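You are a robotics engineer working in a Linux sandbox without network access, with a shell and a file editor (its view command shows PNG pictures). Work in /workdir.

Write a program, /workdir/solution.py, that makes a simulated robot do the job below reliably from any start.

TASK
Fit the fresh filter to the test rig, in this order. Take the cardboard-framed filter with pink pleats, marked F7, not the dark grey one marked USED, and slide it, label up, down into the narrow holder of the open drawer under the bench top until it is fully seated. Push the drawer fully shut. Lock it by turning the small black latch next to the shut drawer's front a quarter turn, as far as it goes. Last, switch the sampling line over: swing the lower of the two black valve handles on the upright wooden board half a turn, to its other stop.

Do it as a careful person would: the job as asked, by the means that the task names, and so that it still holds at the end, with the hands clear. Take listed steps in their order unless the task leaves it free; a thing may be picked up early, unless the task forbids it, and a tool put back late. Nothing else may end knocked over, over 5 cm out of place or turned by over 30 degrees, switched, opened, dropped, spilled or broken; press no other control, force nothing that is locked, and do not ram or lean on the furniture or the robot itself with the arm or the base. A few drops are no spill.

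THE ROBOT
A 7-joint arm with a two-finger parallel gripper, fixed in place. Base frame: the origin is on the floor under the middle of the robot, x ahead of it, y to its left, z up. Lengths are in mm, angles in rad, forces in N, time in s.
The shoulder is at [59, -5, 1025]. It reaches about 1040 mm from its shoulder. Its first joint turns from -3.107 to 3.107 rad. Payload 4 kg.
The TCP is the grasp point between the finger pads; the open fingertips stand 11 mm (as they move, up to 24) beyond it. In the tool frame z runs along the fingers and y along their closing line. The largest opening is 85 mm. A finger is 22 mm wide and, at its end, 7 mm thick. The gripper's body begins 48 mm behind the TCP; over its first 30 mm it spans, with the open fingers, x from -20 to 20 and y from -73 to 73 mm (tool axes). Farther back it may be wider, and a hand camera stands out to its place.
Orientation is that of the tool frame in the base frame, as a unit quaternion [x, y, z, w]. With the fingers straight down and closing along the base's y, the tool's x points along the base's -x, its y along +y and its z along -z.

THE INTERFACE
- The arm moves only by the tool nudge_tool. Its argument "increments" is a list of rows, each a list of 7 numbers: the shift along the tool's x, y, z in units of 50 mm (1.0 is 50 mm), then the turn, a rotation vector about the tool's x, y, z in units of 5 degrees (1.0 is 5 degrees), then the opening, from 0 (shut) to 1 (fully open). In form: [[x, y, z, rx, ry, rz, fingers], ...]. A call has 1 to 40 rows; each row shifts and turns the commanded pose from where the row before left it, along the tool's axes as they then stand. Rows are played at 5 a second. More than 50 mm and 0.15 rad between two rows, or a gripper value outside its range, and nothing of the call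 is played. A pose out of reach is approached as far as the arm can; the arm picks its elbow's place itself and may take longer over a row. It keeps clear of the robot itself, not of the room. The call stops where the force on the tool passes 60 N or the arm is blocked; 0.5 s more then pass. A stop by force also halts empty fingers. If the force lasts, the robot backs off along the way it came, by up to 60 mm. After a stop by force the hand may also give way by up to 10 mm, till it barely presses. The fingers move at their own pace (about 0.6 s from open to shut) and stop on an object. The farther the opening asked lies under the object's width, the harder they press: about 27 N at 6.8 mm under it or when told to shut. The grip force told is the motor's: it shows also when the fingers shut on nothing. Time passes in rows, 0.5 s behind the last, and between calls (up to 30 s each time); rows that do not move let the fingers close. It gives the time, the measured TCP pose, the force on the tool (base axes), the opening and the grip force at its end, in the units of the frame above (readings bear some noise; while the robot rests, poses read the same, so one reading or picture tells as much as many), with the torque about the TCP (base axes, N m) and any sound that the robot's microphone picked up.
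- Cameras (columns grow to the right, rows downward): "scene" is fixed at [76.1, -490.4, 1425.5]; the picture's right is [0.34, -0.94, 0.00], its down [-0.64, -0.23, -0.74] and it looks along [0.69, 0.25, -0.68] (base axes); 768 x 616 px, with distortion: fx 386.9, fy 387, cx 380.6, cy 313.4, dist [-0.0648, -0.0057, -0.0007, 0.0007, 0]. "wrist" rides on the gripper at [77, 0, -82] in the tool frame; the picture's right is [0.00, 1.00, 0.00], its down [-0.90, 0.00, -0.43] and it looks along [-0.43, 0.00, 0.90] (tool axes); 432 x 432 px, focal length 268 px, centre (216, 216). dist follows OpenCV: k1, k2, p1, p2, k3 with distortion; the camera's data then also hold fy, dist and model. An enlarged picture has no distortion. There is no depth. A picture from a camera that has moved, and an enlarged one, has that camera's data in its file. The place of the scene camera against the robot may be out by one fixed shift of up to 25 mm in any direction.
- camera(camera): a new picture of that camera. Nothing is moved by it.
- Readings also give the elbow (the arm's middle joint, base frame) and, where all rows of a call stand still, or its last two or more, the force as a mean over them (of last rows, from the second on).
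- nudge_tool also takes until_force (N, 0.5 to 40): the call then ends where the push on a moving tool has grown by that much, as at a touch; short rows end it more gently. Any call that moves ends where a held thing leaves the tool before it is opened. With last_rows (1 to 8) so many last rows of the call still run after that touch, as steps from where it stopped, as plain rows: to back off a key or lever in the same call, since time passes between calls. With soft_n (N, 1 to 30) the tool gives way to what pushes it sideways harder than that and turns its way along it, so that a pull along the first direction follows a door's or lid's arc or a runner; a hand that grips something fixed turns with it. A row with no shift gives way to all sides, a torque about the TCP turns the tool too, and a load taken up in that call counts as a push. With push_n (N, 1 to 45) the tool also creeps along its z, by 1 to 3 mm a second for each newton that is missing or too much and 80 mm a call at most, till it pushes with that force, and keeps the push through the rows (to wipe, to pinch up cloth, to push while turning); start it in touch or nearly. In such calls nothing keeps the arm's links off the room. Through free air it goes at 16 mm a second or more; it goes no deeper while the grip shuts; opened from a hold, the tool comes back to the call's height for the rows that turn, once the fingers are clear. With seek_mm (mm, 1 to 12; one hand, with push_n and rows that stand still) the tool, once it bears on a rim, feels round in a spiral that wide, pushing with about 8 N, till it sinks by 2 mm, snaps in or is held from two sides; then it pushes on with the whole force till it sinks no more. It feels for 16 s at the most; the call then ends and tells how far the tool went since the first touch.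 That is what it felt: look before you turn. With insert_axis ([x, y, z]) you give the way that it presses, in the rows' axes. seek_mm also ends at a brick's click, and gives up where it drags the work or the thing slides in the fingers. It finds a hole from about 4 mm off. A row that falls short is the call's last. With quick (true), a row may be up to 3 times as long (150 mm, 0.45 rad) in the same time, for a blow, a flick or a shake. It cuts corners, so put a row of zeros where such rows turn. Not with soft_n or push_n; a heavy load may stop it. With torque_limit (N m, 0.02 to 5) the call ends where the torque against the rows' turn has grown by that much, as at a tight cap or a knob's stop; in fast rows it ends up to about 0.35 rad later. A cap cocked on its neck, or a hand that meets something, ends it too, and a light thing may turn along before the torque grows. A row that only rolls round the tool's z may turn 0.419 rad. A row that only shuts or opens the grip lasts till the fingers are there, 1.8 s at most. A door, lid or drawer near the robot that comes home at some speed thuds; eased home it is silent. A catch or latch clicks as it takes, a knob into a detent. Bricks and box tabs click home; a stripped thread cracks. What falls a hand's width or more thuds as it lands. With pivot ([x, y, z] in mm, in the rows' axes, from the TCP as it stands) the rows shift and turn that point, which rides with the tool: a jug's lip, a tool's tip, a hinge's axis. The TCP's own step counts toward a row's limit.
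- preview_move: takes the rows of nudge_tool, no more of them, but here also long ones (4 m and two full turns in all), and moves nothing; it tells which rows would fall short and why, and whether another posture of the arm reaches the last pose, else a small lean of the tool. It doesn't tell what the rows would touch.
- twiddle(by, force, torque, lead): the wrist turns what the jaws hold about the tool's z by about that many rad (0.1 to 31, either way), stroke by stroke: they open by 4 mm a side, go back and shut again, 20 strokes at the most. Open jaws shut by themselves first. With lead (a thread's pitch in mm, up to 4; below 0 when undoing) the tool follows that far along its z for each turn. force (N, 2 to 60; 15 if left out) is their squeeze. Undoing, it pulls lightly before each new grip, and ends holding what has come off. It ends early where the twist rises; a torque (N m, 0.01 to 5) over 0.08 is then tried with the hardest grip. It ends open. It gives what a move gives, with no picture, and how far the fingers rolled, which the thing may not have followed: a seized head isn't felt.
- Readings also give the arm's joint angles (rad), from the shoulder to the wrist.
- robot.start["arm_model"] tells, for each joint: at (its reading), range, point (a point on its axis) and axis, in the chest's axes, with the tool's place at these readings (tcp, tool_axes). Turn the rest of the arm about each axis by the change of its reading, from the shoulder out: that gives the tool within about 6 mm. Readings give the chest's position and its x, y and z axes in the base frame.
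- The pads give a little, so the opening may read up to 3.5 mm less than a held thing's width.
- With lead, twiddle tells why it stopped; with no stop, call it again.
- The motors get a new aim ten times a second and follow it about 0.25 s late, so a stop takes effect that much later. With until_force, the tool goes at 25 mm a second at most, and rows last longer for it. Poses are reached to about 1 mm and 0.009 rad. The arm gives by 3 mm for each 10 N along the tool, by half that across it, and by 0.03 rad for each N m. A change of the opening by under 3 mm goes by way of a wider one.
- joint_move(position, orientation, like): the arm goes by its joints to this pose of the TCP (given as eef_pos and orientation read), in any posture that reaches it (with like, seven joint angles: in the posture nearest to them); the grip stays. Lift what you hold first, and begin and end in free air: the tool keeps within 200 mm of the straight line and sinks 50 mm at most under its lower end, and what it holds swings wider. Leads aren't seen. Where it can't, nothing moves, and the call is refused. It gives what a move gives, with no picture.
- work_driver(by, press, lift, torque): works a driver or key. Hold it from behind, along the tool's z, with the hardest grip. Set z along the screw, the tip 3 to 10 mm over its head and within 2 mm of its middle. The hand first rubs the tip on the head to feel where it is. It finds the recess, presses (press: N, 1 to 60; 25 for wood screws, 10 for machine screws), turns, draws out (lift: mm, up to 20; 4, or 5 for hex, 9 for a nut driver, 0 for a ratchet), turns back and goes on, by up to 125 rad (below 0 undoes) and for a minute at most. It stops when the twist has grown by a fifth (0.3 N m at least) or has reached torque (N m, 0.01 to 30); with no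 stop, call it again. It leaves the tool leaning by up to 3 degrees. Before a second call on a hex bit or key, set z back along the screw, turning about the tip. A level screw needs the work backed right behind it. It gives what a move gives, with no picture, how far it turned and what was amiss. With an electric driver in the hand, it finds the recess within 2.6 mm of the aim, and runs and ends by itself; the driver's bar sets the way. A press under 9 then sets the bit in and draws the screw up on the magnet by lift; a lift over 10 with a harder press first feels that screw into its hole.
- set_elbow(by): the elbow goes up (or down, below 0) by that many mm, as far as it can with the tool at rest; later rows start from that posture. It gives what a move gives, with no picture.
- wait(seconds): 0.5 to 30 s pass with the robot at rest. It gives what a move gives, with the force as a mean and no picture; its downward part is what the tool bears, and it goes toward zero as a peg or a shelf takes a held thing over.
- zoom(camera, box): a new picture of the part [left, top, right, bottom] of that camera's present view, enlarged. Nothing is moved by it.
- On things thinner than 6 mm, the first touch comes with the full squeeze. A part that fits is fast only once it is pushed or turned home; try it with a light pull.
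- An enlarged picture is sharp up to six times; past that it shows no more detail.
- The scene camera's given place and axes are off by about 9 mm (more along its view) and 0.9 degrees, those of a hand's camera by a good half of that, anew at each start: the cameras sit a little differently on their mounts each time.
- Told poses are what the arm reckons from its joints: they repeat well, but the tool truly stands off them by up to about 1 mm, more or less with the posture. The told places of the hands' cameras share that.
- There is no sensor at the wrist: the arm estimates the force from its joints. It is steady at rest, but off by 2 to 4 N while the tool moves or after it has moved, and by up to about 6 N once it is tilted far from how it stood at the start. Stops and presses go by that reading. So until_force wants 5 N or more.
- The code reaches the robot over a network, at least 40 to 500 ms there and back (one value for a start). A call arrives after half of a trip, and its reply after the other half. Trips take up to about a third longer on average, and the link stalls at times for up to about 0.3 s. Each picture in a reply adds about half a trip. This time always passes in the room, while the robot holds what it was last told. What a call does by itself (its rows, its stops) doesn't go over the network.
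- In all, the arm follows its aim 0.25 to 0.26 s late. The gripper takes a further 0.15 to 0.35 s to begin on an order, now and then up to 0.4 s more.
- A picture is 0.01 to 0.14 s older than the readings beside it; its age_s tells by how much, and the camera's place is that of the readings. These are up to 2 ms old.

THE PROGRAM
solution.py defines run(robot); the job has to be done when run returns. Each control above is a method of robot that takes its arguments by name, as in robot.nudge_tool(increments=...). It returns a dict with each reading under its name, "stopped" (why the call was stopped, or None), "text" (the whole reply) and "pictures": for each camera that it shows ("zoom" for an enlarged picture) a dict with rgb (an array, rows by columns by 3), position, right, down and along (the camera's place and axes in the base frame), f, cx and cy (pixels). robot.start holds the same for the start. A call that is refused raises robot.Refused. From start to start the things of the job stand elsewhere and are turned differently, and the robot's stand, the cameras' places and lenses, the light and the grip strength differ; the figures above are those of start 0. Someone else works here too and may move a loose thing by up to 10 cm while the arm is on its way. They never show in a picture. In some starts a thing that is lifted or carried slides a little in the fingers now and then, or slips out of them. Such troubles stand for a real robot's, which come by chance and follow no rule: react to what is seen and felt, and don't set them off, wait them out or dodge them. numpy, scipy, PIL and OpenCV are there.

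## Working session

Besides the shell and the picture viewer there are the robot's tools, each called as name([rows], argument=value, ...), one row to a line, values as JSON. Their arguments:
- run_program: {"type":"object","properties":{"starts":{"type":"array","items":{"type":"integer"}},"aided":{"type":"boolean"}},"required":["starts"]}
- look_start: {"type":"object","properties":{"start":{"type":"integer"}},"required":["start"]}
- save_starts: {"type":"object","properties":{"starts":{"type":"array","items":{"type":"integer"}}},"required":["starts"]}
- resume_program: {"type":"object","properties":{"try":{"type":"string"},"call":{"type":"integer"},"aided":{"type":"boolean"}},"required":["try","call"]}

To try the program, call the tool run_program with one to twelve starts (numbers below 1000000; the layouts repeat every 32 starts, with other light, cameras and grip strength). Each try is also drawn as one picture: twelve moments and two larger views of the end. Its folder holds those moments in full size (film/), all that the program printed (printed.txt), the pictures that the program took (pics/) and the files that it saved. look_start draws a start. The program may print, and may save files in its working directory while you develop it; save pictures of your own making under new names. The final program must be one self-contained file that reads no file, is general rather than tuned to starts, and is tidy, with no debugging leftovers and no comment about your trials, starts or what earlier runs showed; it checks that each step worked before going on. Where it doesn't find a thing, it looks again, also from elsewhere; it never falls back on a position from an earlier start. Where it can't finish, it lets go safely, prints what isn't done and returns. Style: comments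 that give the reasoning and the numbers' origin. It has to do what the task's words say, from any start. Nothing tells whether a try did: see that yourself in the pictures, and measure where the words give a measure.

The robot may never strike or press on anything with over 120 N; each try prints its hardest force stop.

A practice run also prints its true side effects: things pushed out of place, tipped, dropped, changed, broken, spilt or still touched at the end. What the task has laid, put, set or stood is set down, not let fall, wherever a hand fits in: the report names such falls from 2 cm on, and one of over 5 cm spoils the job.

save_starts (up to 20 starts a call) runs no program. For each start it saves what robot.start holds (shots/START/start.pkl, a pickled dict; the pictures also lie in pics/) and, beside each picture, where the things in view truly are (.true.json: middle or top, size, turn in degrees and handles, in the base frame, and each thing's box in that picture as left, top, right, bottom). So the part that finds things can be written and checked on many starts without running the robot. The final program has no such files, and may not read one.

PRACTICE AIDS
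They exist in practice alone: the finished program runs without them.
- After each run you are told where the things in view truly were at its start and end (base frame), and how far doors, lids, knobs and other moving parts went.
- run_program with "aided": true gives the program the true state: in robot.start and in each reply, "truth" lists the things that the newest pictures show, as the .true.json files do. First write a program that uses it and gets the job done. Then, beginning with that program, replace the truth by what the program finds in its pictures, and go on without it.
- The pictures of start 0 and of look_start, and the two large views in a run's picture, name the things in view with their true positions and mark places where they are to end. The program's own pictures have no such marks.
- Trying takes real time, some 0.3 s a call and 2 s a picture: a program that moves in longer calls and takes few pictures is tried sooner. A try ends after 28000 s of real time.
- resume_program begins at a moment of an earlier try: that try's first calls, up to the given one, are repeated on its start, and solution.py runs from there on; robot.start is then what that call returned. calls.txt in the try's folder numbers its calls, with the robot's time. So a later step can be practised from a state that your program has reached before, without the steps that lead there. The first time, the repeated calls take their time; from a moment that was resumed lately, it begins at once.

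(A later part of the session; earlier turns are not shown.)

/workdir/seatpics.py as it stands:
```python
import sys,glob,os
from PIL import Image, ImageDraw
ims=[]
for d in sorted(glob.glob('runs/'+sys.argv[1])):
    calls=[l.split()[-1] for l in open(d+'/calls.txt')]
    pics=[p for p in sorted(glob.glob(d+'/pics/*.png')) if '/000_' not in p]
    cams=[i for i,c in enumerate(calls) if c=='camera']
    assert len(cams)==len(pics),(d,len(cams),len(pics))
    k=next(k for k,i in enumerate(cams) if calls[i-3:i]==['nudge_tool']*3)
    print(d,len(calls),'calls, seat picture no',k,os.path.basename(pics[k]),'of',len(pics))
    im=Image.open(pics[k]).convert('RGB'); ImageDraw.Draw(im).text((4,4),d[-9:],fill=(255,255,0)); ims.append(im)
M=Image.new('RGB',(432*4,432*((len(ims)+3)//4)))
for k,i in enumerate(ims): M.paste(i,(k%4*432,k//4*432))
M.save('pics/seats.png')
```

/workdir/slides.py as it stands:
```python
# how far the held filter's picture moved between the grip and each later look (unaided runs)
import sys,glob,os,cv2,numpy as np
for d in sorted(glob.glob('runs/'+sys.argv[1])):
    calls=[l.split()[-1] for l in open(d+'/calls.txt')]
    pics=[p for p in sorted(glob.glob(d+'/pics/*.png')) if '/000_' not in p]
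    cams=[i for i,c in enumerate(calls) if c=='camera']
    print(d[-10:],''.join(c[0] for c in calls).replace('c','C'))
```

run_program(starts=[500025,412807,90517,733002,250014,618049,77780,345611,901244,128029,564336,199990])

```text
start 500025: the program ran to its end; ended at 213 s after 75 calls; force stops 0; side effects: none; picture: runs/022_start500025/film.png
truly, at the start (base frame, mm): fine filter middle [744.0, 294.0, 950.0], turned 96.0 degrees; holder in the filter drawer top [612.0, 117.0, 695.0], turned -45.0 degrees; filter drawer middle [541.0, 48.0, 717.0], slid to 390.0 (shut 0.0, open 390.0); drawer latch middle [733.0, 145.0, 755.0], turned to 90.0 degrees (shut 0.0, open 90.0); lower sample valve middle [665.0, 471.0, 972.0], turned to -90.0 degrees (shut -90.0, open 90.0)
truly, at the end (base frame, mm): filter drawer middle [817.0, 324.0, 717.0], slid to -0.0 (shut 0.0, open 390.0); drawer latch middle [730.0, 149.0, 750.0], turned to -0.0 degrees (shut 0.0, open 90.0); lower sample valve middle [652.0, 483.0, 972.0], turned to 89.9 degrees (shut -90.0, open 90.0); upper pressure valve middle [653.0, 481.0, 1089.0], turned to 90.0 degrees (shut -90.0, open 90.0); valve board middle [689.0, 512.0, 1018.0], turned -46.0 degrees; board earth clip middle [633.0, 576.0, 946.0], turned -46.0 degrees; upstream sample tube middle [590.0, 681.0, 1074.0]; downstream earth lead middle [832.0, 467.0, 995.0]; downstream pressure tube middle [886.0, 347.0, 1098.0]; diluter tube middle [777.0, 596.0, 1004.0]; upstream pressure tube middle [511.0, 717.0, 1090.0]; upstream clamp knob middle [564.0, 720.0, 1006.0], turned to 0.0 degrees (shut 0.0, open 180.0); board earth lead middle [601.0, 676.0, 914.0]; downstream sample tube middle [918.0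, 310.0, 1041.0]; valve earth lead middle [710.0, 734.0, 1000.0]; upstream probe carriage middle [535.0, 766.0, 993.0], slid to -0.0 (shut -20.0, open 40.0)
truly, parts that move: filter drawer slides from 0 (shut) to 390 (open) mm: 390 at the start, -0 to 390 on the way, -0 at the end; drawer latch turns from 0 (shut) to 90 (open) degrees: 90 at the start, -0 to 90 on the way, -0 at the end; lower sample valve turns from -90 (shut) to 90 (open) degrees: -90 at the start, -90 to 89.9 on the way, 89.9 at the end; upper pressure valve turns from -90 (shut) to 90 (open) degrees: 90 at the start, 90 to 90 on the way, 90 at the end; downstream clamp knob turns from 0 (shut) to 180 (open) degrees: 0 at the start, 0 to 0 on the way, 0 at the end; downstream probe carriage slides from -20 (shut) to 40 (open) mm: -0 at the start, -0 to -0 on the way, -0 at the end; upstream clamp knob turns from 0 (shut) to 180 (open) degrees: 0 at the start, 0 to 0 on the way, 0 at the end; purge key slides from 0 (shut) to 2 (open) mm: -0 at the start, -0 to -0 on the way, -0 at the end
The filter is seated, the drawer shut and locked, and the valve switched.

start 412807: the program ran to its end; ended at 229 s after 84 calls; force stops 0; side effects: none; picture: runs/022_start412807/film.png
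truly, at the start (base frame, mm): fine filter middle [490.0, -495.0, 950.0], turned -159.0 degrees; holder in the filter drawer top [315.0, -550.0, 695.0], turned -90.0 degrees; filter drawer middle [217.0, -549.0, 717.0], slid to 390.0 (shut 0.0, open 390.0); drawer latch middle [421.0, -616.0, 755.0], turned to 90.0 degrees (shut 0.0, open 90.0); lower sample valve middle [603.0, -338.0, 972.0], turned to -90.0 degrees (shut -90.0, open 90.0); upper pressure valve middle [602.0, -321.0, 1089.0], turned to 90.0 degrees (shut -90.0, open 90.0)
truly, at the end (base frame, mm): filter drawer middle [607.0, -549.0, 717.0], slid to -0.0 (shut 0.0, open 390.0); drawer latch middle [421.0, -611.0, 750.0], turned to 0.0 degrees (shut 0.0, open 90.0); lower sample valve middle [603.0, -318.0, 972.0], turned to 90.0 degrees (shut -90.0, open 90.0); upper pressure valve middle [602.0, -321.0, 1089.0], turned to 90.0 degrees (shut -90.0, open 90.0); valve board middle [649.0, -324.0, 1018.0], turned -91.0 degrees; upstream sample tube middle [699.0, -136.0, 1074.0]; downstream earth lead middle [717.0, -458.0, 995.0]; downstream pressure tube middle [671.0, -580.0, 1098.0]; diluter tube middle [770.0, -328.0, 1004.0]; upstream pressure tube middle [669.0, -54.0, 1090.0]; upstream clamp knob middle [708.0, -90.0, 1006.0], turned to 0.0 degrees (shut 0.0, open 180.0); board earth lead middle [703.0, -146.0, 913.0]; downstream sample tube middle [668.0, -629.0, 1041.0]; upstream probe carriage middle [720.0, -37.0, 993.0], slid to -0.0 (shut -20.0, open 40.0); valve earth lead middle [821.0, -183.0, 1000.0]; downstream earth clip middle [736.0, -633.0, 995.0], turned -90.0 degrees
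truly, parts that move: filter drawer slides from 0 (shut) to 390 (open) mm: 390 at the start, -0 to 390 on the way, -0 at the end; drawer latch turns from 0 (shut) to 90 (open) degrees: 90 at the start, -0 to 90 on the way, 0 at the end; lower sample valve turns from -90 (shut) to 90 (open) degrees: -90 at the start, -90 to 90 on the way, 90 at the end; upper pressure valve turns from -90 (shut) to 90 (open) degrees: 90 at the start, 90 to 90 on the way, 90 at the end; downstream clamp knob turns from 0 (shut) to 180 (open) degrees: 0 at the start, 0 to 0 on the way, 0 at the end; downstream probe carriage slides from -20 (shut) to 40 (open) mm: -0 at the start, -0 to -0 on the way, -0 at the end; purge key slides from 0 (shut) to 2 (open) mm: -0 at the start, -0 to -0 on the way, -0 at the end; clear key slides from 0 (shut) to 2 (open) mm: -0 at the start, -0 to -0 on the way, -0 at the end
The filter is seated, the drawer shut and locked, and the valve switched.

start 90517: the program ran to its end; ended at 184 s after 73 calls; force stops 0; side effects: none; picture: runs/022_start90517/film.png
truly, at the start (base frame, mm): fine filter middle [676.0, 484.0, 950.0], turned 82.0 degrees; holder in the filter drawer top [541.0, 258.0, 695.0], turned -45.0 degrees; filter drawer middle [470.0, 190.0, 717.0], slid to 390.0 (shut 0.0, open 390.0); drawer latch middle [663.0, 287.0, 755.0], turned to 90.0 degrees (shut 0.0, open 90.0); lower sample valve middle [594.0, 612.0, 972.0], turned to -90.0 degrees (shut -90.0, open 90.0)
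truly, at the end (base frame, mm): filter drawer middle [746.0, 466.0, 717.0], slid to -0.0 (shut 0.0, open 390.0); drawer latch middle [659.0, 290.0, 750.0], turned to -0.0 degrees (shut 0.0, open 90.0); lower sample valve middle [580.0, 624.0, 972.0], turned to 90.0 degrees (shut -90.0, open 90.0); upper pressure valve middle [582.0, 622.0, 1089.0], turned to 90.0 degrees (shut -90.0, open 90.0); valve board middle [618.0, 652.0, 1018.0], turned -46.0 degrees; upstream sample tube middle [519.0, 822.0, 1073.0]; downstream earth lead middle [761.0, 607.0, 995.0]; downstream pressure tube middle [815.0, 488.0, 1098.0]; diluter tube middle [705.0, 737.0, 1003.0]; upstream pressure tube middle [441.0, 858.0, 1090.0]; clogged filter middle [757.0, 332.0, 950.0], turned -45.0 degrees; board earth lead middle [530.0, 818.0, 914.0]; upstream clamp knob middle [493.0, 862.0, 1006.0], turned to 0.0 degrees (shut 0.0, open 180.0); downstream sample tube middle [847.0, 451.0, 1042.0]; upstream probe carriage middle [464.0, 907.0, 993.0], slid to -0.0 (shut -20.0, open 40.0); valve earth lead middle [639.0, 875.0, 1000.0]
truly, parts that move: filter drawer slides from 0 (shut) to 390 (open) mm: 390 at the start, -0 to 390 on the way, -0 at the end; drawer latch turns from 0 (shut) to 90 (open) degrees: 90 at the start, -0 to 90 on the way, -0 at the end; lower sample valve turns from -90 (shut) to 90 (open) degrees: -90 at the start, -90 to 90 on the way, 90 at the end; upper pressure valve turns from -90 (shut) to 90 (open) degrees: 90 at the start, 90 to 90 on the way, 90 at the end; downstream probe carriage slides from -20 (shut) to 40 (open) mm: -0 at the start, -0 to -0 on the way, -0 at the end; downstream clamp knob turns from 0 (shut) to 180 (open) degrees: 0 at the start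, 0 to 0 on the way, 0 at the end; upstream clamp knob turns from 0 (shut) to 180 (open) degrees: 0 at the start, 0 to 0 on the way, 0 at the end; upstream probe carriage slides from -20 (shut) to 40 (open) mm: -0 at the start, -0 to -0 on the way, -0 at the end
The filter is seated, the drawer shut and locked, and the valve switched.

start 733002: the program ran to its end; ended at 210 s after 74 calls; force stops 0; side effects: none; picture: runs/022_start733002/film.png
truly, at the start (base frame, mm): fine filter middle [258.0, -753.0, 950.0], turned 72.0 degrees; holder in the filter drawer top [258.0, -470.0, 695.0], turned -135.0 degrees; filter drawer middle [190.0, -400.0, 717.0], slid to 390.0 (shut 0.0, open 390.0); drawer latch middle [287.0, -592.0, 755.0], turned to 90.0 degrees (shut 0.0, open 90.0); lower sample valve middle [612.0, -523.0, 972.0], turned to -90.0 degrees (shut -90.0, open 90.0)
truly, at the end (base frame, mm): filter drawer middle [466.0, -675.0, 717.0], slid to -0.0 (shut 0.0, open 390.0); drawer latch middle [290.0, -589.0, 750.0], turned to -0.0 degrees (shut 0.0, open 90.0); lower sample valve middle [626.0, -510.0, 972.0], turned to 90.0 degrees (shut -90.0, open 90.0); upper pressure valve middle [624.0, -511.0, 1089.0], turned to 90.0 degrees (shut -90.0, open 90.0); valve board middle [654.0, -546.0, 1018.0], turned -135.0 degrees; board earth clip middle [718.0, -490.0, 946.0], turned -135.0 degrees; upstream sample tube middle [823.0, -448.0, 1074.0]; downstream earth lead middle [608.0, -690.0, 995.0]; downstream pressure tube middle [490.0, -744.0, 1098.0]; diluter tube middle [738.0, -635.0, 1004.0]; upstream pressure tube middle [859.0, -369.0, 1090.0]; upstream clamp knob middle [862.0, -423.0, 1006.0], turned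 to 0.0 degrees (shut 0.0, open 180.0); board earth lead middle [818.0, -458.0, 912.0]; downstream sample tube middle [452.0, -776.0, 1041.0]; valve earth lead middle [877.0, -568.0, 1000.0]; upstream probe carriage middle [907.0, -393.0, 993.0], slid to -0.0 (shut -20.0, open 40.0)
truly, parts that move: filter drawer slides from 0 (shut) to 390 (open) mm: 390 at the start, -0 to 390 on the way, -0 at the end; drawer latch turns from 0 (shut) to 90 (open) degrees: 90 at the start, -0 to 90 on the way, -0 at the end; lower sample valve turns from -90 (shut) to 90 (open) degrees: -90 at the start, -90 to 90 on the way, 90 at the end; upper pressure valve turns from -90 (shut) to 90 (open) degrees: 90 at the start, 90 to 90 on the way, 90 at the end; downstream clamp knob turns from 0 (shut) to 180 (open) degrees: 0 at the start, 0 to 0 on the way, 0 at the end; downstream probe carriage slides from -20 (shut) to 40 (open) mm: -0 at the start, -0 to -0 on the way, -0 at the end; manometer hold key slides from 0 (shut) to 2 (open) mm: -0 at the start, -0 to -0 on the way, -0 at the end; upstream clamp knob turns from 0 (shut) to 180 (open) degrees: 0 at the start, 0 to 0 on the way, 0 at the end
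The filter is seated, the drawer shut and locked, and the valve switched.

start 250014: the program ran to its end; ended at 235 s after 80 calls; force stops 0; side effects: none; picture: runs/022_start250014/film.png
truly, at the start (base frame, mm): fine filter middle [590.0, 138.0, 950.0], turned 161.0 degrees; holder in the filter drawer top [612.0, -166.0, 695.0], turned -45.0 degrees; filter drawer middle [541.0, -235.0, 717.0], slid to 390.0 (shut 0.0, open 390.0); drawer latch middle [733.0, -138.0, 755.0], turned to 90.0 degrees (shut 0.0, open 90.0); lower sample valve middle [665.0, 187.0, 972.0], turned to -90.0 degrees (shut -90.0, open 90.0); upstream pressure tube middle [510.0, 435.0, 1090.0]; upstream sample tube middle [590.0, 398.0, 1074.0]; upstream clamp knob middle [564.0, 437.0, 1006.0], turned to 0.0 degrees (shut 0.0, open 180.0); upstream probe carriage middle [535.0, 483.0, 993.0], slid to -0.0 (shut -20.0, open 40.0); upstream earth clip middle [488.0, 540.0, 997.0], turned -45.0 degrees; upstream probe stand middle [517.0, 527.0, 1025.0], turned -45.0 degrees; board earth lead middle [599.0, 393.0, 913.0]; board earth clip middle [631.0, 293.0, 946.0], turned -45.0 degrees; upper pressure valve middle [653.0, 199.0, 1089.0], turned to 90.0 degrees (shut -90.0, open 90.0); valve board middle [688.0, 230.0, 1018.0], turned -45.0 degrees; blue lead middle [562.0, 627.0, 958.0]
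truly, at the end (base frame, mm): filter drawer middle [817.0, 41.0, 717.0], slid to -0.0 (shut 0.0, open 390.0); drawer latch middle [730.0, -134.0, 750.0], turned to -0.0 degrees (shut 0.0, open 90.0); lower sample valve middle [651.0, 201.0, 972.0], turned to 90.0 degrees (shut -90.0, open 90.0); upper pressure valve middle [652.0, 199.0, 1089.0], turned to 90.0 degrees (shut -90.0, open 90.0); valve board middle [688.0, 229.0, 1018.0], turned -46.0 degrees; upstream sample tube middle [590.0, 398.0, 1074.0]; clogged filter middle [779.0, -44.0, 950.0], turned -45.0 degrees; downstream earth lead middle [831.0, 183.0, 995.0]; downstream pressure tube middle [885.0, 65.0, 1098.0]; upstream pressure tube middle [511.0, 435.0, 1090.0]; upstream clamp knob middle [564.0, 437.0, 1006.0], turned to 0.0 degrees (shut 0.0, open 180.0); board earth lead middle [600.0, 393.0, 913.0]; downstream sample tube middle [917.0, 27.0, 1041.0]; valve earth lead middle [710.0, 452.0, 1000.0]; upstream probe carriage middle [535.0, 483.0, 993.0], slid to -0.0 (shut -20.0, open 40.0); downstream earth clip middle [968.0, 73.0, 995.0], turned -45.0 degrees
truly, parts that move: filter drawer slides from 0 (shut) to 390 (open) mm: 390 at the start, -0 to 390 on the way, -0 at the end; drawer latch turns from 0 (shut) to 90 (open) degrees: 90 at the start, -0 to 90 on the way, -0 at the end; lower sample valve turns from -90 (shut) to 90 (open) degrees: -90 at the start, -90 to 90 on the way, 90 at the end; upstream clamp knob turns from 0 (shut) to 180 (open) degrees: 0 at the start, 0 to 0 on the way, 0 at the end; upstream probe carriage slides from -20 (shut) to 40 (open) mm: -0 at the start, -0 to -0 on the way, -0 at the end; upper pressure valve turns from -90 (shut) to 90 (open) degrees: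 90 at the start, 90 to 90 on the way, 90 at the end; downstream probe carriage slides from -20 (shut) to 40 (open) mm: -0 at the start, -0 to -0 on the way, -0 at the end; downstream clamp knob turns from 0 (shut) to 180 (open) degrees: 0 at the start, 0 to 0 on the way, 0 at the end
The filter is seated, the drawer shut and locked, and the valve switched.

start 618049: the program ran to its end; ended at 200 s after 74 calls; force stops 0; side effects: none; picture: runs/022_start618049/film.png
truly, at the start (base frame, mm): fine filter middle [666.0, 318.0, 950.0], turned -66.0 degrees; holder in the filter drawer top [541.0, 188.0, 695.0], turned -45.0 degrees; filter drawer middle [470.0, 119.0, 717.0], slid to 390.0 (shut 0.0, open 390.0); drawer latch middle [663.0, 216.0, 755.0], turned to 90.0 degrees (shut 0.0, open 90.0); lower sample valve middle [594.0, 541.0, 972.0], turned to -90.0 degrees (shut -90.0, open 90.0); upper pressure valve middle [582.0, 553.0, 1089.0], turned to 90.0 degrees (shut -90.0, open 90.0); clogged filter middle [764.0, 254.0, 950.0], turned -45.0 degrees
truly, at the end (base frame, mm): filter drawer middle [746.0, 395.0, 717.0], slid to -0.0 (shut 0.0, open 390.0); drawer latch middle [659.0, 220.0, 750.0], turned to -0.0 degrees (shut 0.0, open 90.0); lower sample valve middle [579.0, 554.0, 972.0], turned to 90.0 degrees (shut -90.0, open 90.0); upper pressure valve middle [581.0, 552.0, 1089.0], turned to 90.0 degrees (shut -90.0, open 90.0); valve board middle [616.0, 583.0, 1018.0], turned -46.0 degrees; board earth clip middle [560.0, 647.0, 946.0], turned -46.0 degrees; upstream sample tube middle [519.0, 752.0, 1074.0]; downstream earth lead middle [760.0, 537.0, 995.0]; downstream pressure tube middle [814.0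, 418.0, 1098.0]; diluter tube middle [705.0, 667.0, 1004.0]; upstream pressure tube middle [440.0, 788.0, 1090.0]; upstream clamp knob middle [493.0, 791.0, 1006.0], turned to 0.0 degrees (shut 0.0, open 180.0); board earth lead middle [529.0, 747.0, 913.0]; downstream sample tube middle [846.0, 381.0, 1041.0]; clogged filter middle [764.0, 254.0, 950.0], turned -45.0 degrees; valve earth lead middle [639.0, 805.0, 1000.0]
truly, parts that move: filter drawer slides from 0 (shut) to 390 (open) mm: 390 at the start, -0 to 390 on the way, -0 at the end; drawer latch turns from 0 (shut) to 90 (open) degrees: 90 at the start, -0 to 90 on the way, -0 at the end; lower sample valve turns from -90 (shut) to 90 (open) degrees: -90 at the start, -90 to 90 on the way, 90 at the end; upper pressure valve turns from -90 (shut) to 90 (open) degrees: 90 at the start, 90 to 90 on the way, 90 at the end; downstream probe carriage slides from -20 (shut) to 40 (open) mm: -0 at the start, -0 to -0 on the way, -0 at the end; downstream clamp knob turns from 0 (shut) to 180 (open) degrees: 0 at the start, 0 to 0 on the way, 0 at the end; upstream clamp knob turns from 0 (shut) to 180 (open) degrees: 0 at the start, 0 to 0 on the way, 0 at the end; upstream probe carriage slides from -20 (shut) to 40 (open) mm: -0 at the start, -0 to -0 on the way, -0 at the end
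The filter is seated, the drawer shut and locked, and the valve switched.

start 77780: the program ran to its end; ended at 188 s after 64 calls; force stops 0; side effects: none; picture: runs/022_start77780/film.png
truly, at the start (base frame, mm): fine filter middle [558.0, -176.0, 950.0], turned 130.0 degrees; holder in the filter drawer top [365.0, -450.0, 695.0], turned -90.0 degrees; filter drawer middle [267.0, -449.0, 717.0], slid to 390.0 (shut 0.0, open 390.0); drawer latch middle [471.0, -516.0, 755.0], turned to 90.0 degrees (shut 0.0, open 90.0); lower sample valve middle [653.0, -238.0, 972.0], turned to -90.0 degrees (shut -90.0, open 90.0); upper pressure valve middle [652.0, -221.0, 1089.0], turned to 90.0 degrees (shut -90.0, open 90.0); clogged filter middle [570.0, -431.0, 950.0], turned -90.0 degrees; valve board middle [699.0, -224.0, 1018.0], turned -90.0 degrees
truly, at the end (base frame, mm): filter drawer middle [657.0, -449.0, 717.0], slid to -0.0 (shut 0.0, open 390.0); drawer latch middle [471.0, -511.0, 750.0], turned to -0.0 degrees (shut 0.0, open 90.0); lower sample valve middle [653.0, -217.0, 972.0], turned to 90.0 degrees (shut -90.0, open 90.0); upper pressure valve middle [653.0, -220.0, 1089.0], turned to 90.0 degrees (shut -90.0, open 90.0); valve board middle [699.0, -224.0, 1018.0], turned -91.0 degrees; clogged filter middle [570.0, -431.0, 950.0], turned -90.0 degrees; board earth clip middle [705.0, -139.0, 946.0], turned -91.0 degrees; upstream sample tube middle [749.0, -35.0, 1074.0]; downstream pressure tube middle [722.0, -480.0, 1098.0]; diluter tube middle [821.0, -228.0, 1004.0]; upstream pressure tube middle [719.0, 47.0, 1090.0]; upstream clamp knob middle [758.0, 10.0, 1006.0], turned to 0.0 degrees (shut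 0.0, open 180.0); board earth lead middle [753.0, -46.0, 912.0]; downstream sample tube middle [718.0, -529.0, 1041.0]; upstream probe carriage middle [770.0, 63.0, 993.0], slid to -0.0 (shut -20.0, open 40.0); valve earth lead middle [872.0, -82.0, 1000.0]
truly, parts that move: filter drawer slides from 0 (shut) to 390 (open) mm: 390 at the start, -0 to 390 on the way, -0 at the end; drawer latch turns from 0 (shut) to 90 (open) degrees: 90 at the start, -0 to 90 on the way, -0 at the end; lower sample valve turns from -90 (shut) to 90 (open) degrees: -90 at the start, -90 to 90 on the way, 90 at the end; upper pressure valve turns from -90 (shut) to 90 (open) degrees: 90 at the start, 90 to 90 on the way, 90 at the end; upstream clamp knob turns from 0 (shut) to 180 (open) degrees: 0 at the start, 0 to 0 on the way, 0 at the end; upstream probe carriage slides from -20 (shut) to 40 (open) mm: -0 at the start, -0 to -0 on the way, -0 at the end; downstream probe carriage slides from -20 (shut) to 40 (open) mm: -0 at the start, -0 to -0 on the way, -0 at the end; downstream clamp knob turns from 0 (shut) to 180 (open) degrees: 0 at the start, 0 to 0 on the way, 0 at the end
The filter is seated, the drawer shut and locked, and the valve switched.

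start 345611: the program ran to its end; ended at 178 s after 64 calls; force stops 0; side effects: none; picture: runs/022_start345611/film.png
truly, at the start (base frame, mm): fine filter middle [641.0, 54.0, 950.0], turned 177.0 degrees; holder in the filter drawer top [612.0, -166.0, 695.0], turned -45.0 degrees; filter drawer middle [541.0, -234.0, 717.0], slid to 390.0 (shut 0.0, open 390.0); drawer latch middle [733.0, -137.0, 755.0], turned to 90.0 degrees (shut 0.0, open 90.0); lower sample valve middle [665.0, 188.0, 972.0], turned to -90.0 degrees (shut -90.0, open 90.0); upstream pressure tube middle [510.0, 435.0, 1090.0]; upper pressure valve middle [653.0, 199.0, 1089.0], turned to 90.0 degrees (shut -90.0, open 90.0); upstream sample tube middle [589.0, 398.0, 1074.0]; upstream clamp knob middle [564.0, 438.0, 1006.0], turned to 0.0 degrees (shut 0.0, open 180.0); board earth clip middle [631.0, 293.0, 946.0], turned -45.0 degrees; upstream probe carriage middle [535.0, 483.0, 993.0], slid to -0.0 (shut -20.0, open 40.0); valve board middle [688.0, 230.0, 1018.0], turned -45.0 degrees; board earth lead middle [599.0, 393.0, 913.0]; upstream earth clip middle [488.0, 540.0, 997.0], turned -45.0 degrees; upstream probe stand middle [517.0, 527.0, 1025.0], turned -45.0 degrees
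truly, at the end (base frame, mm): filter drawer middle [817.0, 41.0, 717.0], slid to -0.0 (shut 0.0, open 390.0); drawer latch middle [730.0, -134.0, 750.0], turned to -0.0 degrees (shut 0.0, open 90.0); lower sample valve middle [650.0, 202.0, 972.0], turned to 90.0 degrees (shut -90.0, open 90.0); upper pressure valve middle [652.0, 200.0, 1089.0], turned to 90.0 degrees (shut -90.0, open 90.0); valve board middle [687.0, 230.0, 1018.0], turned -46.0 degrees; upstream sample tube middle [590.0, 399.0, 1074.0]; clogged filter middle [776.0, -41.0, 950.0], turned -45.0 degrees; downstream earth lead middle [831.0, 183.0, 995.0]; downstream pressure tube middle [885.0, 65.0, 1098.0]; upstream pressure tube middle [511.0, 435.0, 1090.0]; upstream clamp knob middle [564.0, 438.0, 1006.0], turned to 0.0 degrees (shut 0.0, open 180.0); board earth lead middle [600.0, 394.0, 912.0]; downstream sample tube middle [917.0, 28.0, 1041.0]; valve earth lead middle [710.0, 452.0, 1000.0]; upstream probe carriage middle [535.0, 483.0, 993.0], slid to -0.0 (shut -20.0, open 40.0); downstream earth clip middle [968.0, 73.0, 995.0], turned -45.0 degrees
truly, parts that move: filter drawer slides from 0 (shut) to 390 (open) mm: 390 at the start, -0 to 390 on the way, -0 at the end; drawer latch turns from 0 (shut) to 90 (open) degrees: 90 at the start, -0 to 90 on the way, -0 at the end; lower sample valve turns from -90 (shut) to 90 (open) degrees: -90 at the start, -90 to 90 on the way, 90 at the end; upper pressure valve turns from -90 (shut) to 90 (open) degrees: 90 at the start, 90 to 90 on the way, 90 at the end; upstream clamp knob turns from 0 (shut) to 180 (open) degrees: 0 at the start, 0 to 0 on the way, 0 at the end; upstream probe carriage slides from -20 (shut) to 40 (open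) mm: -0 at the start, -0 to -0 on the way, -0 at the end; downstream probe carriage slides from -20 (shut) to 40 (open) mm: -0 at the start, -0 to -0 on the way, -0 at the end; downstream clamp knob turns from 0 (shut) to 180 (open) degrees: 0 at the start, 0 to 0 on the way, 0 at the end
The filter is seated, the drawer shut and locked, and the valve switched.

start 901244: the program ran to its end; ended at 197 s after 69 calls; force stops 0; side effects: none; picture: runs/022_start901244/film.png
truly, at the start (base frame, mm): fine filter middle [192.0, 646.0, 950.0], turned 8.0 degrees; holder in the filter drawer top [400.0, 465.0, 695.0], turned 0.0 degrees; filter drawer middle [399.0, 367.0, 717.0], slid to 390.0 (shut 0.0, open 390.0); drawer latch middle [466.0, 571.0, 755.0], turned to 90.0 degrees (shut 0.0, open 90.0); lower sample valve middle [188.0, 753.0, 972.0], turned to -90.0 degrees (shut -90.0, open 90.0)
truly, at the end (base frame, mm): filter drawer middle [399.0, 757.0, 717.0], slid to -0.0 (shut 0.0, open 390.0); drawer latch middle [461.0, 571.0, 750.0], turned to -0.0 degrees (shut 0.0, open 90.0); lower sample valve middle [167.0, 753.0, 972.0], turned to 90.0 degrees (shut -90.0, open 90.0); upper pressure valve middle [169.0, 753.0, 1089.0], turned to 90.0 degrees (shut -90.0, open 90.0); valve board middle [173.0, 799.0, 1018.0], turned -1.0 degrees; board earth clip middle [89.0, 805.0, 946.0], turned -1.0 degrees; upstream sample tube middle [-15.0, 849.0, 1074.0]; downstream earth lead middle [308.0, 867.0, 995.0]; downstream pressure tube middle [429.0, 822.0, 1098.0]; diluter tube middle [177.0, 920.0, 1004.0]; upstream pressure tube middle [-97.0, 819.0, 1090.0]; upstream clamp knob middle [-60.0, 858.0, 1006.0], turned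 to 0.0 degrees (shut 0.0, open 180.0); clogged filter middle [498.0, 670.0, 950.0], turned 0.0 degrees; board earth lead middle [-4.0, 853.0, 912.0]; downstream sample tube middle [479.0, 818.0, 1041.0]; valve earth lead middle [32.0, 972.0, 1000.0]
truly, parts that move: filter drawer slides from 0 (shut) to 390 (open) mm: 390 at the start, -0 to 390 on the way, -0 at the end; drawer latch turns from 0 (shut) to 90 (open) degrees: 90 at the start, -0 to 90 on the way, -0 at the end; lower sample valve turns from -90 (shut) to 90 (open) degrees: -90 at the start, -90 to 90 on the way, 90 at the end; upper pressure valve turns from -90 (shut) to 90 (open) degrees: 90 at the start, 90 to 90 on the way, 90 at the end; upstream clamp knob turns from 0 (shut) to 180 (open) degrees: 0 at the start, 0 to 0 on the way, 0 at the end; downstream probe carriage slides from -20 (shut) to 40 (open) mm: -0 at the start, -0 to -0 on the way, -0 at the end; downstream clamp knob turns from 0 (shut) to 180 (open) degrees: 0 at the start, 0 to 0 on the way, 0 at the end; clear key slides from 0 (shut) to 2 (open) mm: -0 at the start, -0 to -0 on the way, -0 at the end
The filter is seated, the drawer shut and locked, and the valve switched.

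start 128029: the program ran to its end; ended at 173 s after 67 calls; force stops 0; side effects: none; picture: runs/022_start128029/film.png
truly, at the start (base frame, mm): fine filter middle [589.0, 546.0, 950.0], turned 24.0 degrees; holder in the filter drawer top [541.0, 258.0, 695.0], turned -45.0 degrees; filter drawer middle [470.0, 190.0, 717.0], slid to 390.0 (shut 0.0, open 390.0); drawer latch middle [663.0, 287.0, 755.0], turned to 90.0 degrees (shut 0.0, open 90.0); lower sample valve middle [594.0, 612.0, 972.0], turned to -90.0 degrees (shut -90.0, open 90.0)
truly, at the end (base frame, mm): filter drawer middle [746.0, 466.0, 717.0], slid to -0.0 (shut 0.0, open 390.0); lower sample valve middle [580.0, 623.0, 972.0], turned to 90.0 degrees (shut -90.0, open 90.0); upper pressure valve middle [581.0, 621.0, 1089.0], turned to 90.0 degrees (shut -90.0, open 90.0); valve board middle [617.0, 651.0, 1018.0], turned -46.0 degrees; board earth clip middle [561.0, 716.0, 946.0], turned -46.0 degrees; upstream sample tube middle [519.0, 821.0, 1073.0]; downstream earth lead middle [760.0, 607.0, 995.0]; downstream pressure tube middle [814.0, 488.0, 1098.0]; diluter tube middle [704.0, 737.0, 1003.0]; upstream pressure tube middle [440.0, 858.0, 1090.0]; board earth lead middle [529.0, 817.0, 915.0]; upstream clamp knob middle [493.0, 862.0, 1006.0], turned to -0.0 degrees (shut 0.0, open 180.0); downstream sample tube middle [847.0, 451.0, 1041.0]; clogged filter middle [789.0, 300.0, 950.0], turned -45.0 degrees; upstream probe carriage middle [464.0, 907.0, 993.0], slid to -0.0 (shut -20.0, open 40.0); valve earth lead middle [639.0, 875.0, 1000.0]
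truly, parts that move: filter drawer slides from 0 (shut) to 390 (open) mm: 390 at the start, -0 to 390 on the way, -0 at the end; drawer latch turns from 0 (shut) to 90 (open) degrees: 90 at the start, -0 to 90 on the way, -0 at the end; lower sample valve turns from -90 (shut) to 90 (open) degrees: -90 at the start, -90 to 90 on the way, 90 at the end; upper pressure valve turns from -90 (shut) to 90 (open) degrees: 90 at the start, 90 to 90 on the way, 90 at the end; downstream clamp knob turns from 0 (shut) to 180 (open) degrees: 0 at the start, 0 to 0 on the way, 0 at the end; downstream probe carriage slides from -20 (shut) to 40 (open) mm: -0 at the start, -0 to -0 on the way, -0 at the end; purge key slides from 0 (shut) to 2 (open) mm: -0 at the start, -0 to -0 on the way, -0 at the end; upstream clamp knob turns from 0 (shut) to 180 (open) degrees: 0 at the start, 0 to 0 on the way, -0 at the end
The filter is seated, the drawer shut and locked, and the valve switched.

start 564336: the program ran to its end; ended at 174 s after 67 calls; force stops 0; side effects: none; picture: runs/022_start564336/film.png
truly, at the start (base frame, mm): fine filter middle [757.0, 272.0, 950.0], turned 83.0 degrees; filter drawer middle [541.0, 48.0, 717.0], slid to 390.0 (shut 0.0, open 390.0); drawer latch middle [733.0, 145.0, 755.0], turned to 90.0 degrees (shut 0.0, open 90.0); lower sample valve middle [665.0, 470.0, 972.0], turned to -90.0 degrees (shut -90.0, open 90.0)
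truly, at the end (base frame, mm): filter drawer middle [817.0, 324.0, 717.0], slid to -0.0 (shut 0.0, open 390.0); drawer latch middle [730.0, 149.0, 750.0], turned to -0.0 degrees (shut 0.0, open 90.0); lower sample valve middle [652.0, 483.0, 972.0], turned to 90.0 degrees (shut -90.0, open 90.0); upper pressure valve middle [654.0, 481.0, 1089.0], turned to 90.0 degrees (shut -90.0, open 90.0); valve board middle [689.0, 511.0, 1018.0], turned -45.0 degrees; upstream sample tube middle [590.0, 680.0, 1073.0]; downstream earth lead middle [832.0, 467.0, 995.0]; downstream pressure tube middle [887.0, 348.0, 1099.0]; upstream pressure tube middle [511.0, 716.0, 1090.0]; board earth lead middle [600.0, 676.0, 914.0]; downstream sample tube middle [919.0, 311.0, 1041.0]; clogged filter middle [852.0, 166.0, 950.0], turned -45.0 degrees; upstream probe carriage middle [535.0, 765.0, 993.0], slid to -0.0 (shut -20.0, open 40.0); downstream earth clip middle [968.0, 355.0, 995.0], turned -45.0 degrees; upstream probe stand middle [517.0, 810.0, 1025.0], turned -45.0 degrees
truly, parts that move: filter drawer slides from 0 (shut) to 390 (open) mm: 390 at the start, -0 to 390 on the way, -0 at the end; drawer latch turns from 0 (shut) to 90 (open) degrees: 90 at the start, -0 to 90 on the way, -0 at the end; lower sample valve turns from -90 (shut) to 90 (open) degrees: -90 at the start, -90 to 90 on the way, 90 at the end; upper pressure valve turns from -90 (shut) to 90 (open) degrees: 90 at the start, 90 to 90 on the way, 90 at the end; downstream clamp knob turns from 0 (shut) to 180 (open) degrees: 0 at the start, 0 to 0 on the way, 0 at the end; downstream probe carriage slides from -20 (shut) to 40 (open) mm: -0 at the start, -0 to -0 on the way, -0 at the end; upstream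 clamp knob turns from 0 (shut) to 180 (open) degrees: 0 at the start, 0 to 0 on the way, 0 at the end; upstream probe carriage slides from -20 (shut) to 40 (open) mm: -0 at the start, -0 to -0 on the way, -0 at the end
The filter is seated, the drawer shut and locked, and the valve switched.

start 199990: the program ran to its end; ended at 168 s after 66 calls; force stops 0; side effects: none; picture: runs/022_start199990/film.png
truly, at the start (base frame, mm): fine filter middle [551.0, 512.0, 950.0], turned -152.0 degrees; holder in the filter drawer top [541.0, 188.0, 695.0], turned -45.0 degrees; filter drawer middle [470.0, 119.0, 717.0], slid to 390.0 (shut 0.0, open 390.0); drawer latch middle [663.0, 216.0, 755.0], turned to 90.0 degrees (shut 0.0, open 90.0); lower sample valve middle [594.0, 541.0, 972.0], turned to -90.0 degrees (shut -90.0, open 90.0)
truly, at the end (base frame, mm): filter drawer middle [746.0, 395.0, 717.0], slid to -0.0 (shut 0.0, open 390.0); lower sample valve middle [581.0, 554.0, 972.0], turned to 90.0 degrees (shut -90.0, open 90.0); upper pressure valve middle [583.0, 552.0, 1089.0], turned to 90.0 degrees (shut -90.0, open 90.0); valve board middle [619.0, 582.0, 1018.0], turned -46.0 degrees; board earth clip middle [563.0, 647.0, 946.0], turned -46.0 degrees; upstream sample tube middle [520.0, 752.0, 1074.0]; downstream earth lead middle [761.0, 537.0, 995.0]; downstream pressure tube middle [815.0, 417.0, 1098.0]; diluter tube middle [706.0, 666.0, 1004.0]; upstream pressure tube middle [441.0, 788.0, 1090.0]; clogged filter middle [736.0, 282.0, 950.0], turned -45.0 degrees; upstream clamp knob middle [493.0, 791.0, 1006.0], turned to -0.0 degrees (shut 0.0, open 180.0); board earth lead middle [531.0, 747.0, 914.0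]; downstream sample tube middle [847.0, 380.0, 1042.0]; valve earth lead middle [640.0, 805.0, 1000.0]; upstream probe carriage middle [464.0, 836.0, 993.0], slid to -0.0 (shut -20.0, open 40.0)
truly, parts that move: filter drawer slides from 0 (shut) to 390 (open) mm: 390 at the start, -0 to 390 on the way, -0 at the end; drawer latch turns from 0 (shut) to 90 (open) degrees: 90 at the start, -0 to 90 on the way, 0 at the end; lower sample valve turns from -90 (shut) to 90 (open) degrees: -90 at the start, -90 to 90 on the way, 90 at the end; upper pressure valve turns from -90 (shut) to 90 (open) degrees: 90 at the start, 90 to 90 on the way, 90 at the end; downstream probe carriage slides from -20 (shut) to 40 (open) mm: -0 at the start, -0 to -0 on the way, -0 at the end; downstream clamp knob turns from 0 (shut) to 180 (open) degrees: 0 at the start, 0 to 0 on the way, 0 at the end; upstream clamp knob turns from 0 (shut) to 180 (open) degrees: 0 at the start, 0 to 0 on the way, -0 at the end; clear key slides from 0 (shut) to 2 (open) mm: -0 at the start, -0 to -0 on the way, -0 at the end
The filter is seated, the drawer shut and locked, and the valve switched.
```

```bash
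cd /workdir; md5sum solution.py; python3 slides.py '022_*'; python3 seatpics.py '022_*'; ls runs | grep 022
```

```text
8e1e04bc40cad5b0d9faae6cc970a05e  solution.py
tart128029 jCjCjCjCnjjCnCnnCnCnCnCnCnnnCnjjnnnnCnjjnnnnnnnnCnjjjCnjjnnnnnnnnCj
tart199990 jCjCjCnjjCnCnnCnCnCnCnCnnnCnjjjjnnnnCnjnnnnnnnnCnjjjCnjjnnnnnnnnCj
tart250014 jjjCjCjCnjCnCnnCnCnnnnjCnjCnCnnCnCnCnCnCnnnCnjjnnnnCnjnnnnnnnnCnjCnjjjnnnnnnnnCj
tart345611 jjCjCjCnjCnCnnCnCnCnCnCnnnCnjjnnnnCnjnnnnnnnnCnjCnjjjjnnnnnnnnCj
tart412807 jCjjCjjCjCnjjjCnCnnCnCnnnnjCnjCnCnnCnCnCnCnCnnnCnjjnnnnCnjnnnnnnnnCnjCnjjjnnnnnnnnCj
tart500025 jCjCjCjCnjjjjjjjjCnCnnCnCnCnCnCnnnCnjjjjnnnnCnjnnnnnnnnCnjjjCnjjjnnnnnnnnCj
tart564336 jCjjCjCjCnjCnCnnCnCnCnCnCnnnCnjjnnnnCnjjnnnnnnnnCnjjCnjjjnnnnnnnnCj
tart618049 jCjCjCnjjjjCnCnnCnCnCnCnCnnnCnjjjjjnnnnCnjnnnnnnnnCnjjjjjjCnjjjjnnnnnnnnCj
tart733002 jjCjjCjCjCnjCnCnnCnCnCnCnCnnnCnjjjnnnnCnjnnnnnnnnCnjjjjjCnjjjjjjnnnnnnnnCj
start77780 jCjCjCnjCnCnnCnCnCnCnCnnnCnjjnnnnCnjnnnnnnnnCnjjCnjjjnnnnnnnnCj
tart901244 jCjCjjCnjjCnCnnCnCnCnCnCnnnCnjjjnnnnCnjnnnnnnnnCnjjjCnjjjjjnnnnnnnnCj
start90517 jjjjCjCjCnjjjjjjjjCnCnnCnCnCnCnCnnnCnjjjnnnnCnjnnnnnnnnCnjjCnjjnnnnnnnnCj
runs/022_start128029 67 calls, seat picture no 11 039_wrist.png of 16
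runs/022_start199990 66 calls, seat picture no 10 036_wrist.png of 15
runs/022_start250014 80 calls, seat picture no 15 063_wrist.png of 20
runs/022_start345611 64 calls, seat picture no 10 037_wrist.png of 15
runs/022_start412807 84 calls, seat picture no 16 065_wrist.png of 21
runs/022_start500025 75 calls, seat picture no 11 048_wrist.png of 16
runs/022_start564336 67 calls, seat picture no 11 040_wrist.png of 16
runs/022_start618049 74 calls, seat picture no 10 040_wrist.png of 15
runs/022_start733002 74 calls, seat picture no 11 041_wrist.png of 16
runs/022_start77780 63 calls, seat picture no 10 036_wrist.png of 15
runs/022_start901244 69 calls, seat picture no 10 038_wrist.png of 15
runs/022_start90517 73 calls, seat picture no 10 049_wrist.png of 15
022_start128029
022_start199990
022_start250014
022_start345611
022_start412807
022_start500025
022_start564336
022_start618049
022_start733002
022_start77780
022_start901244
022_start90517
```

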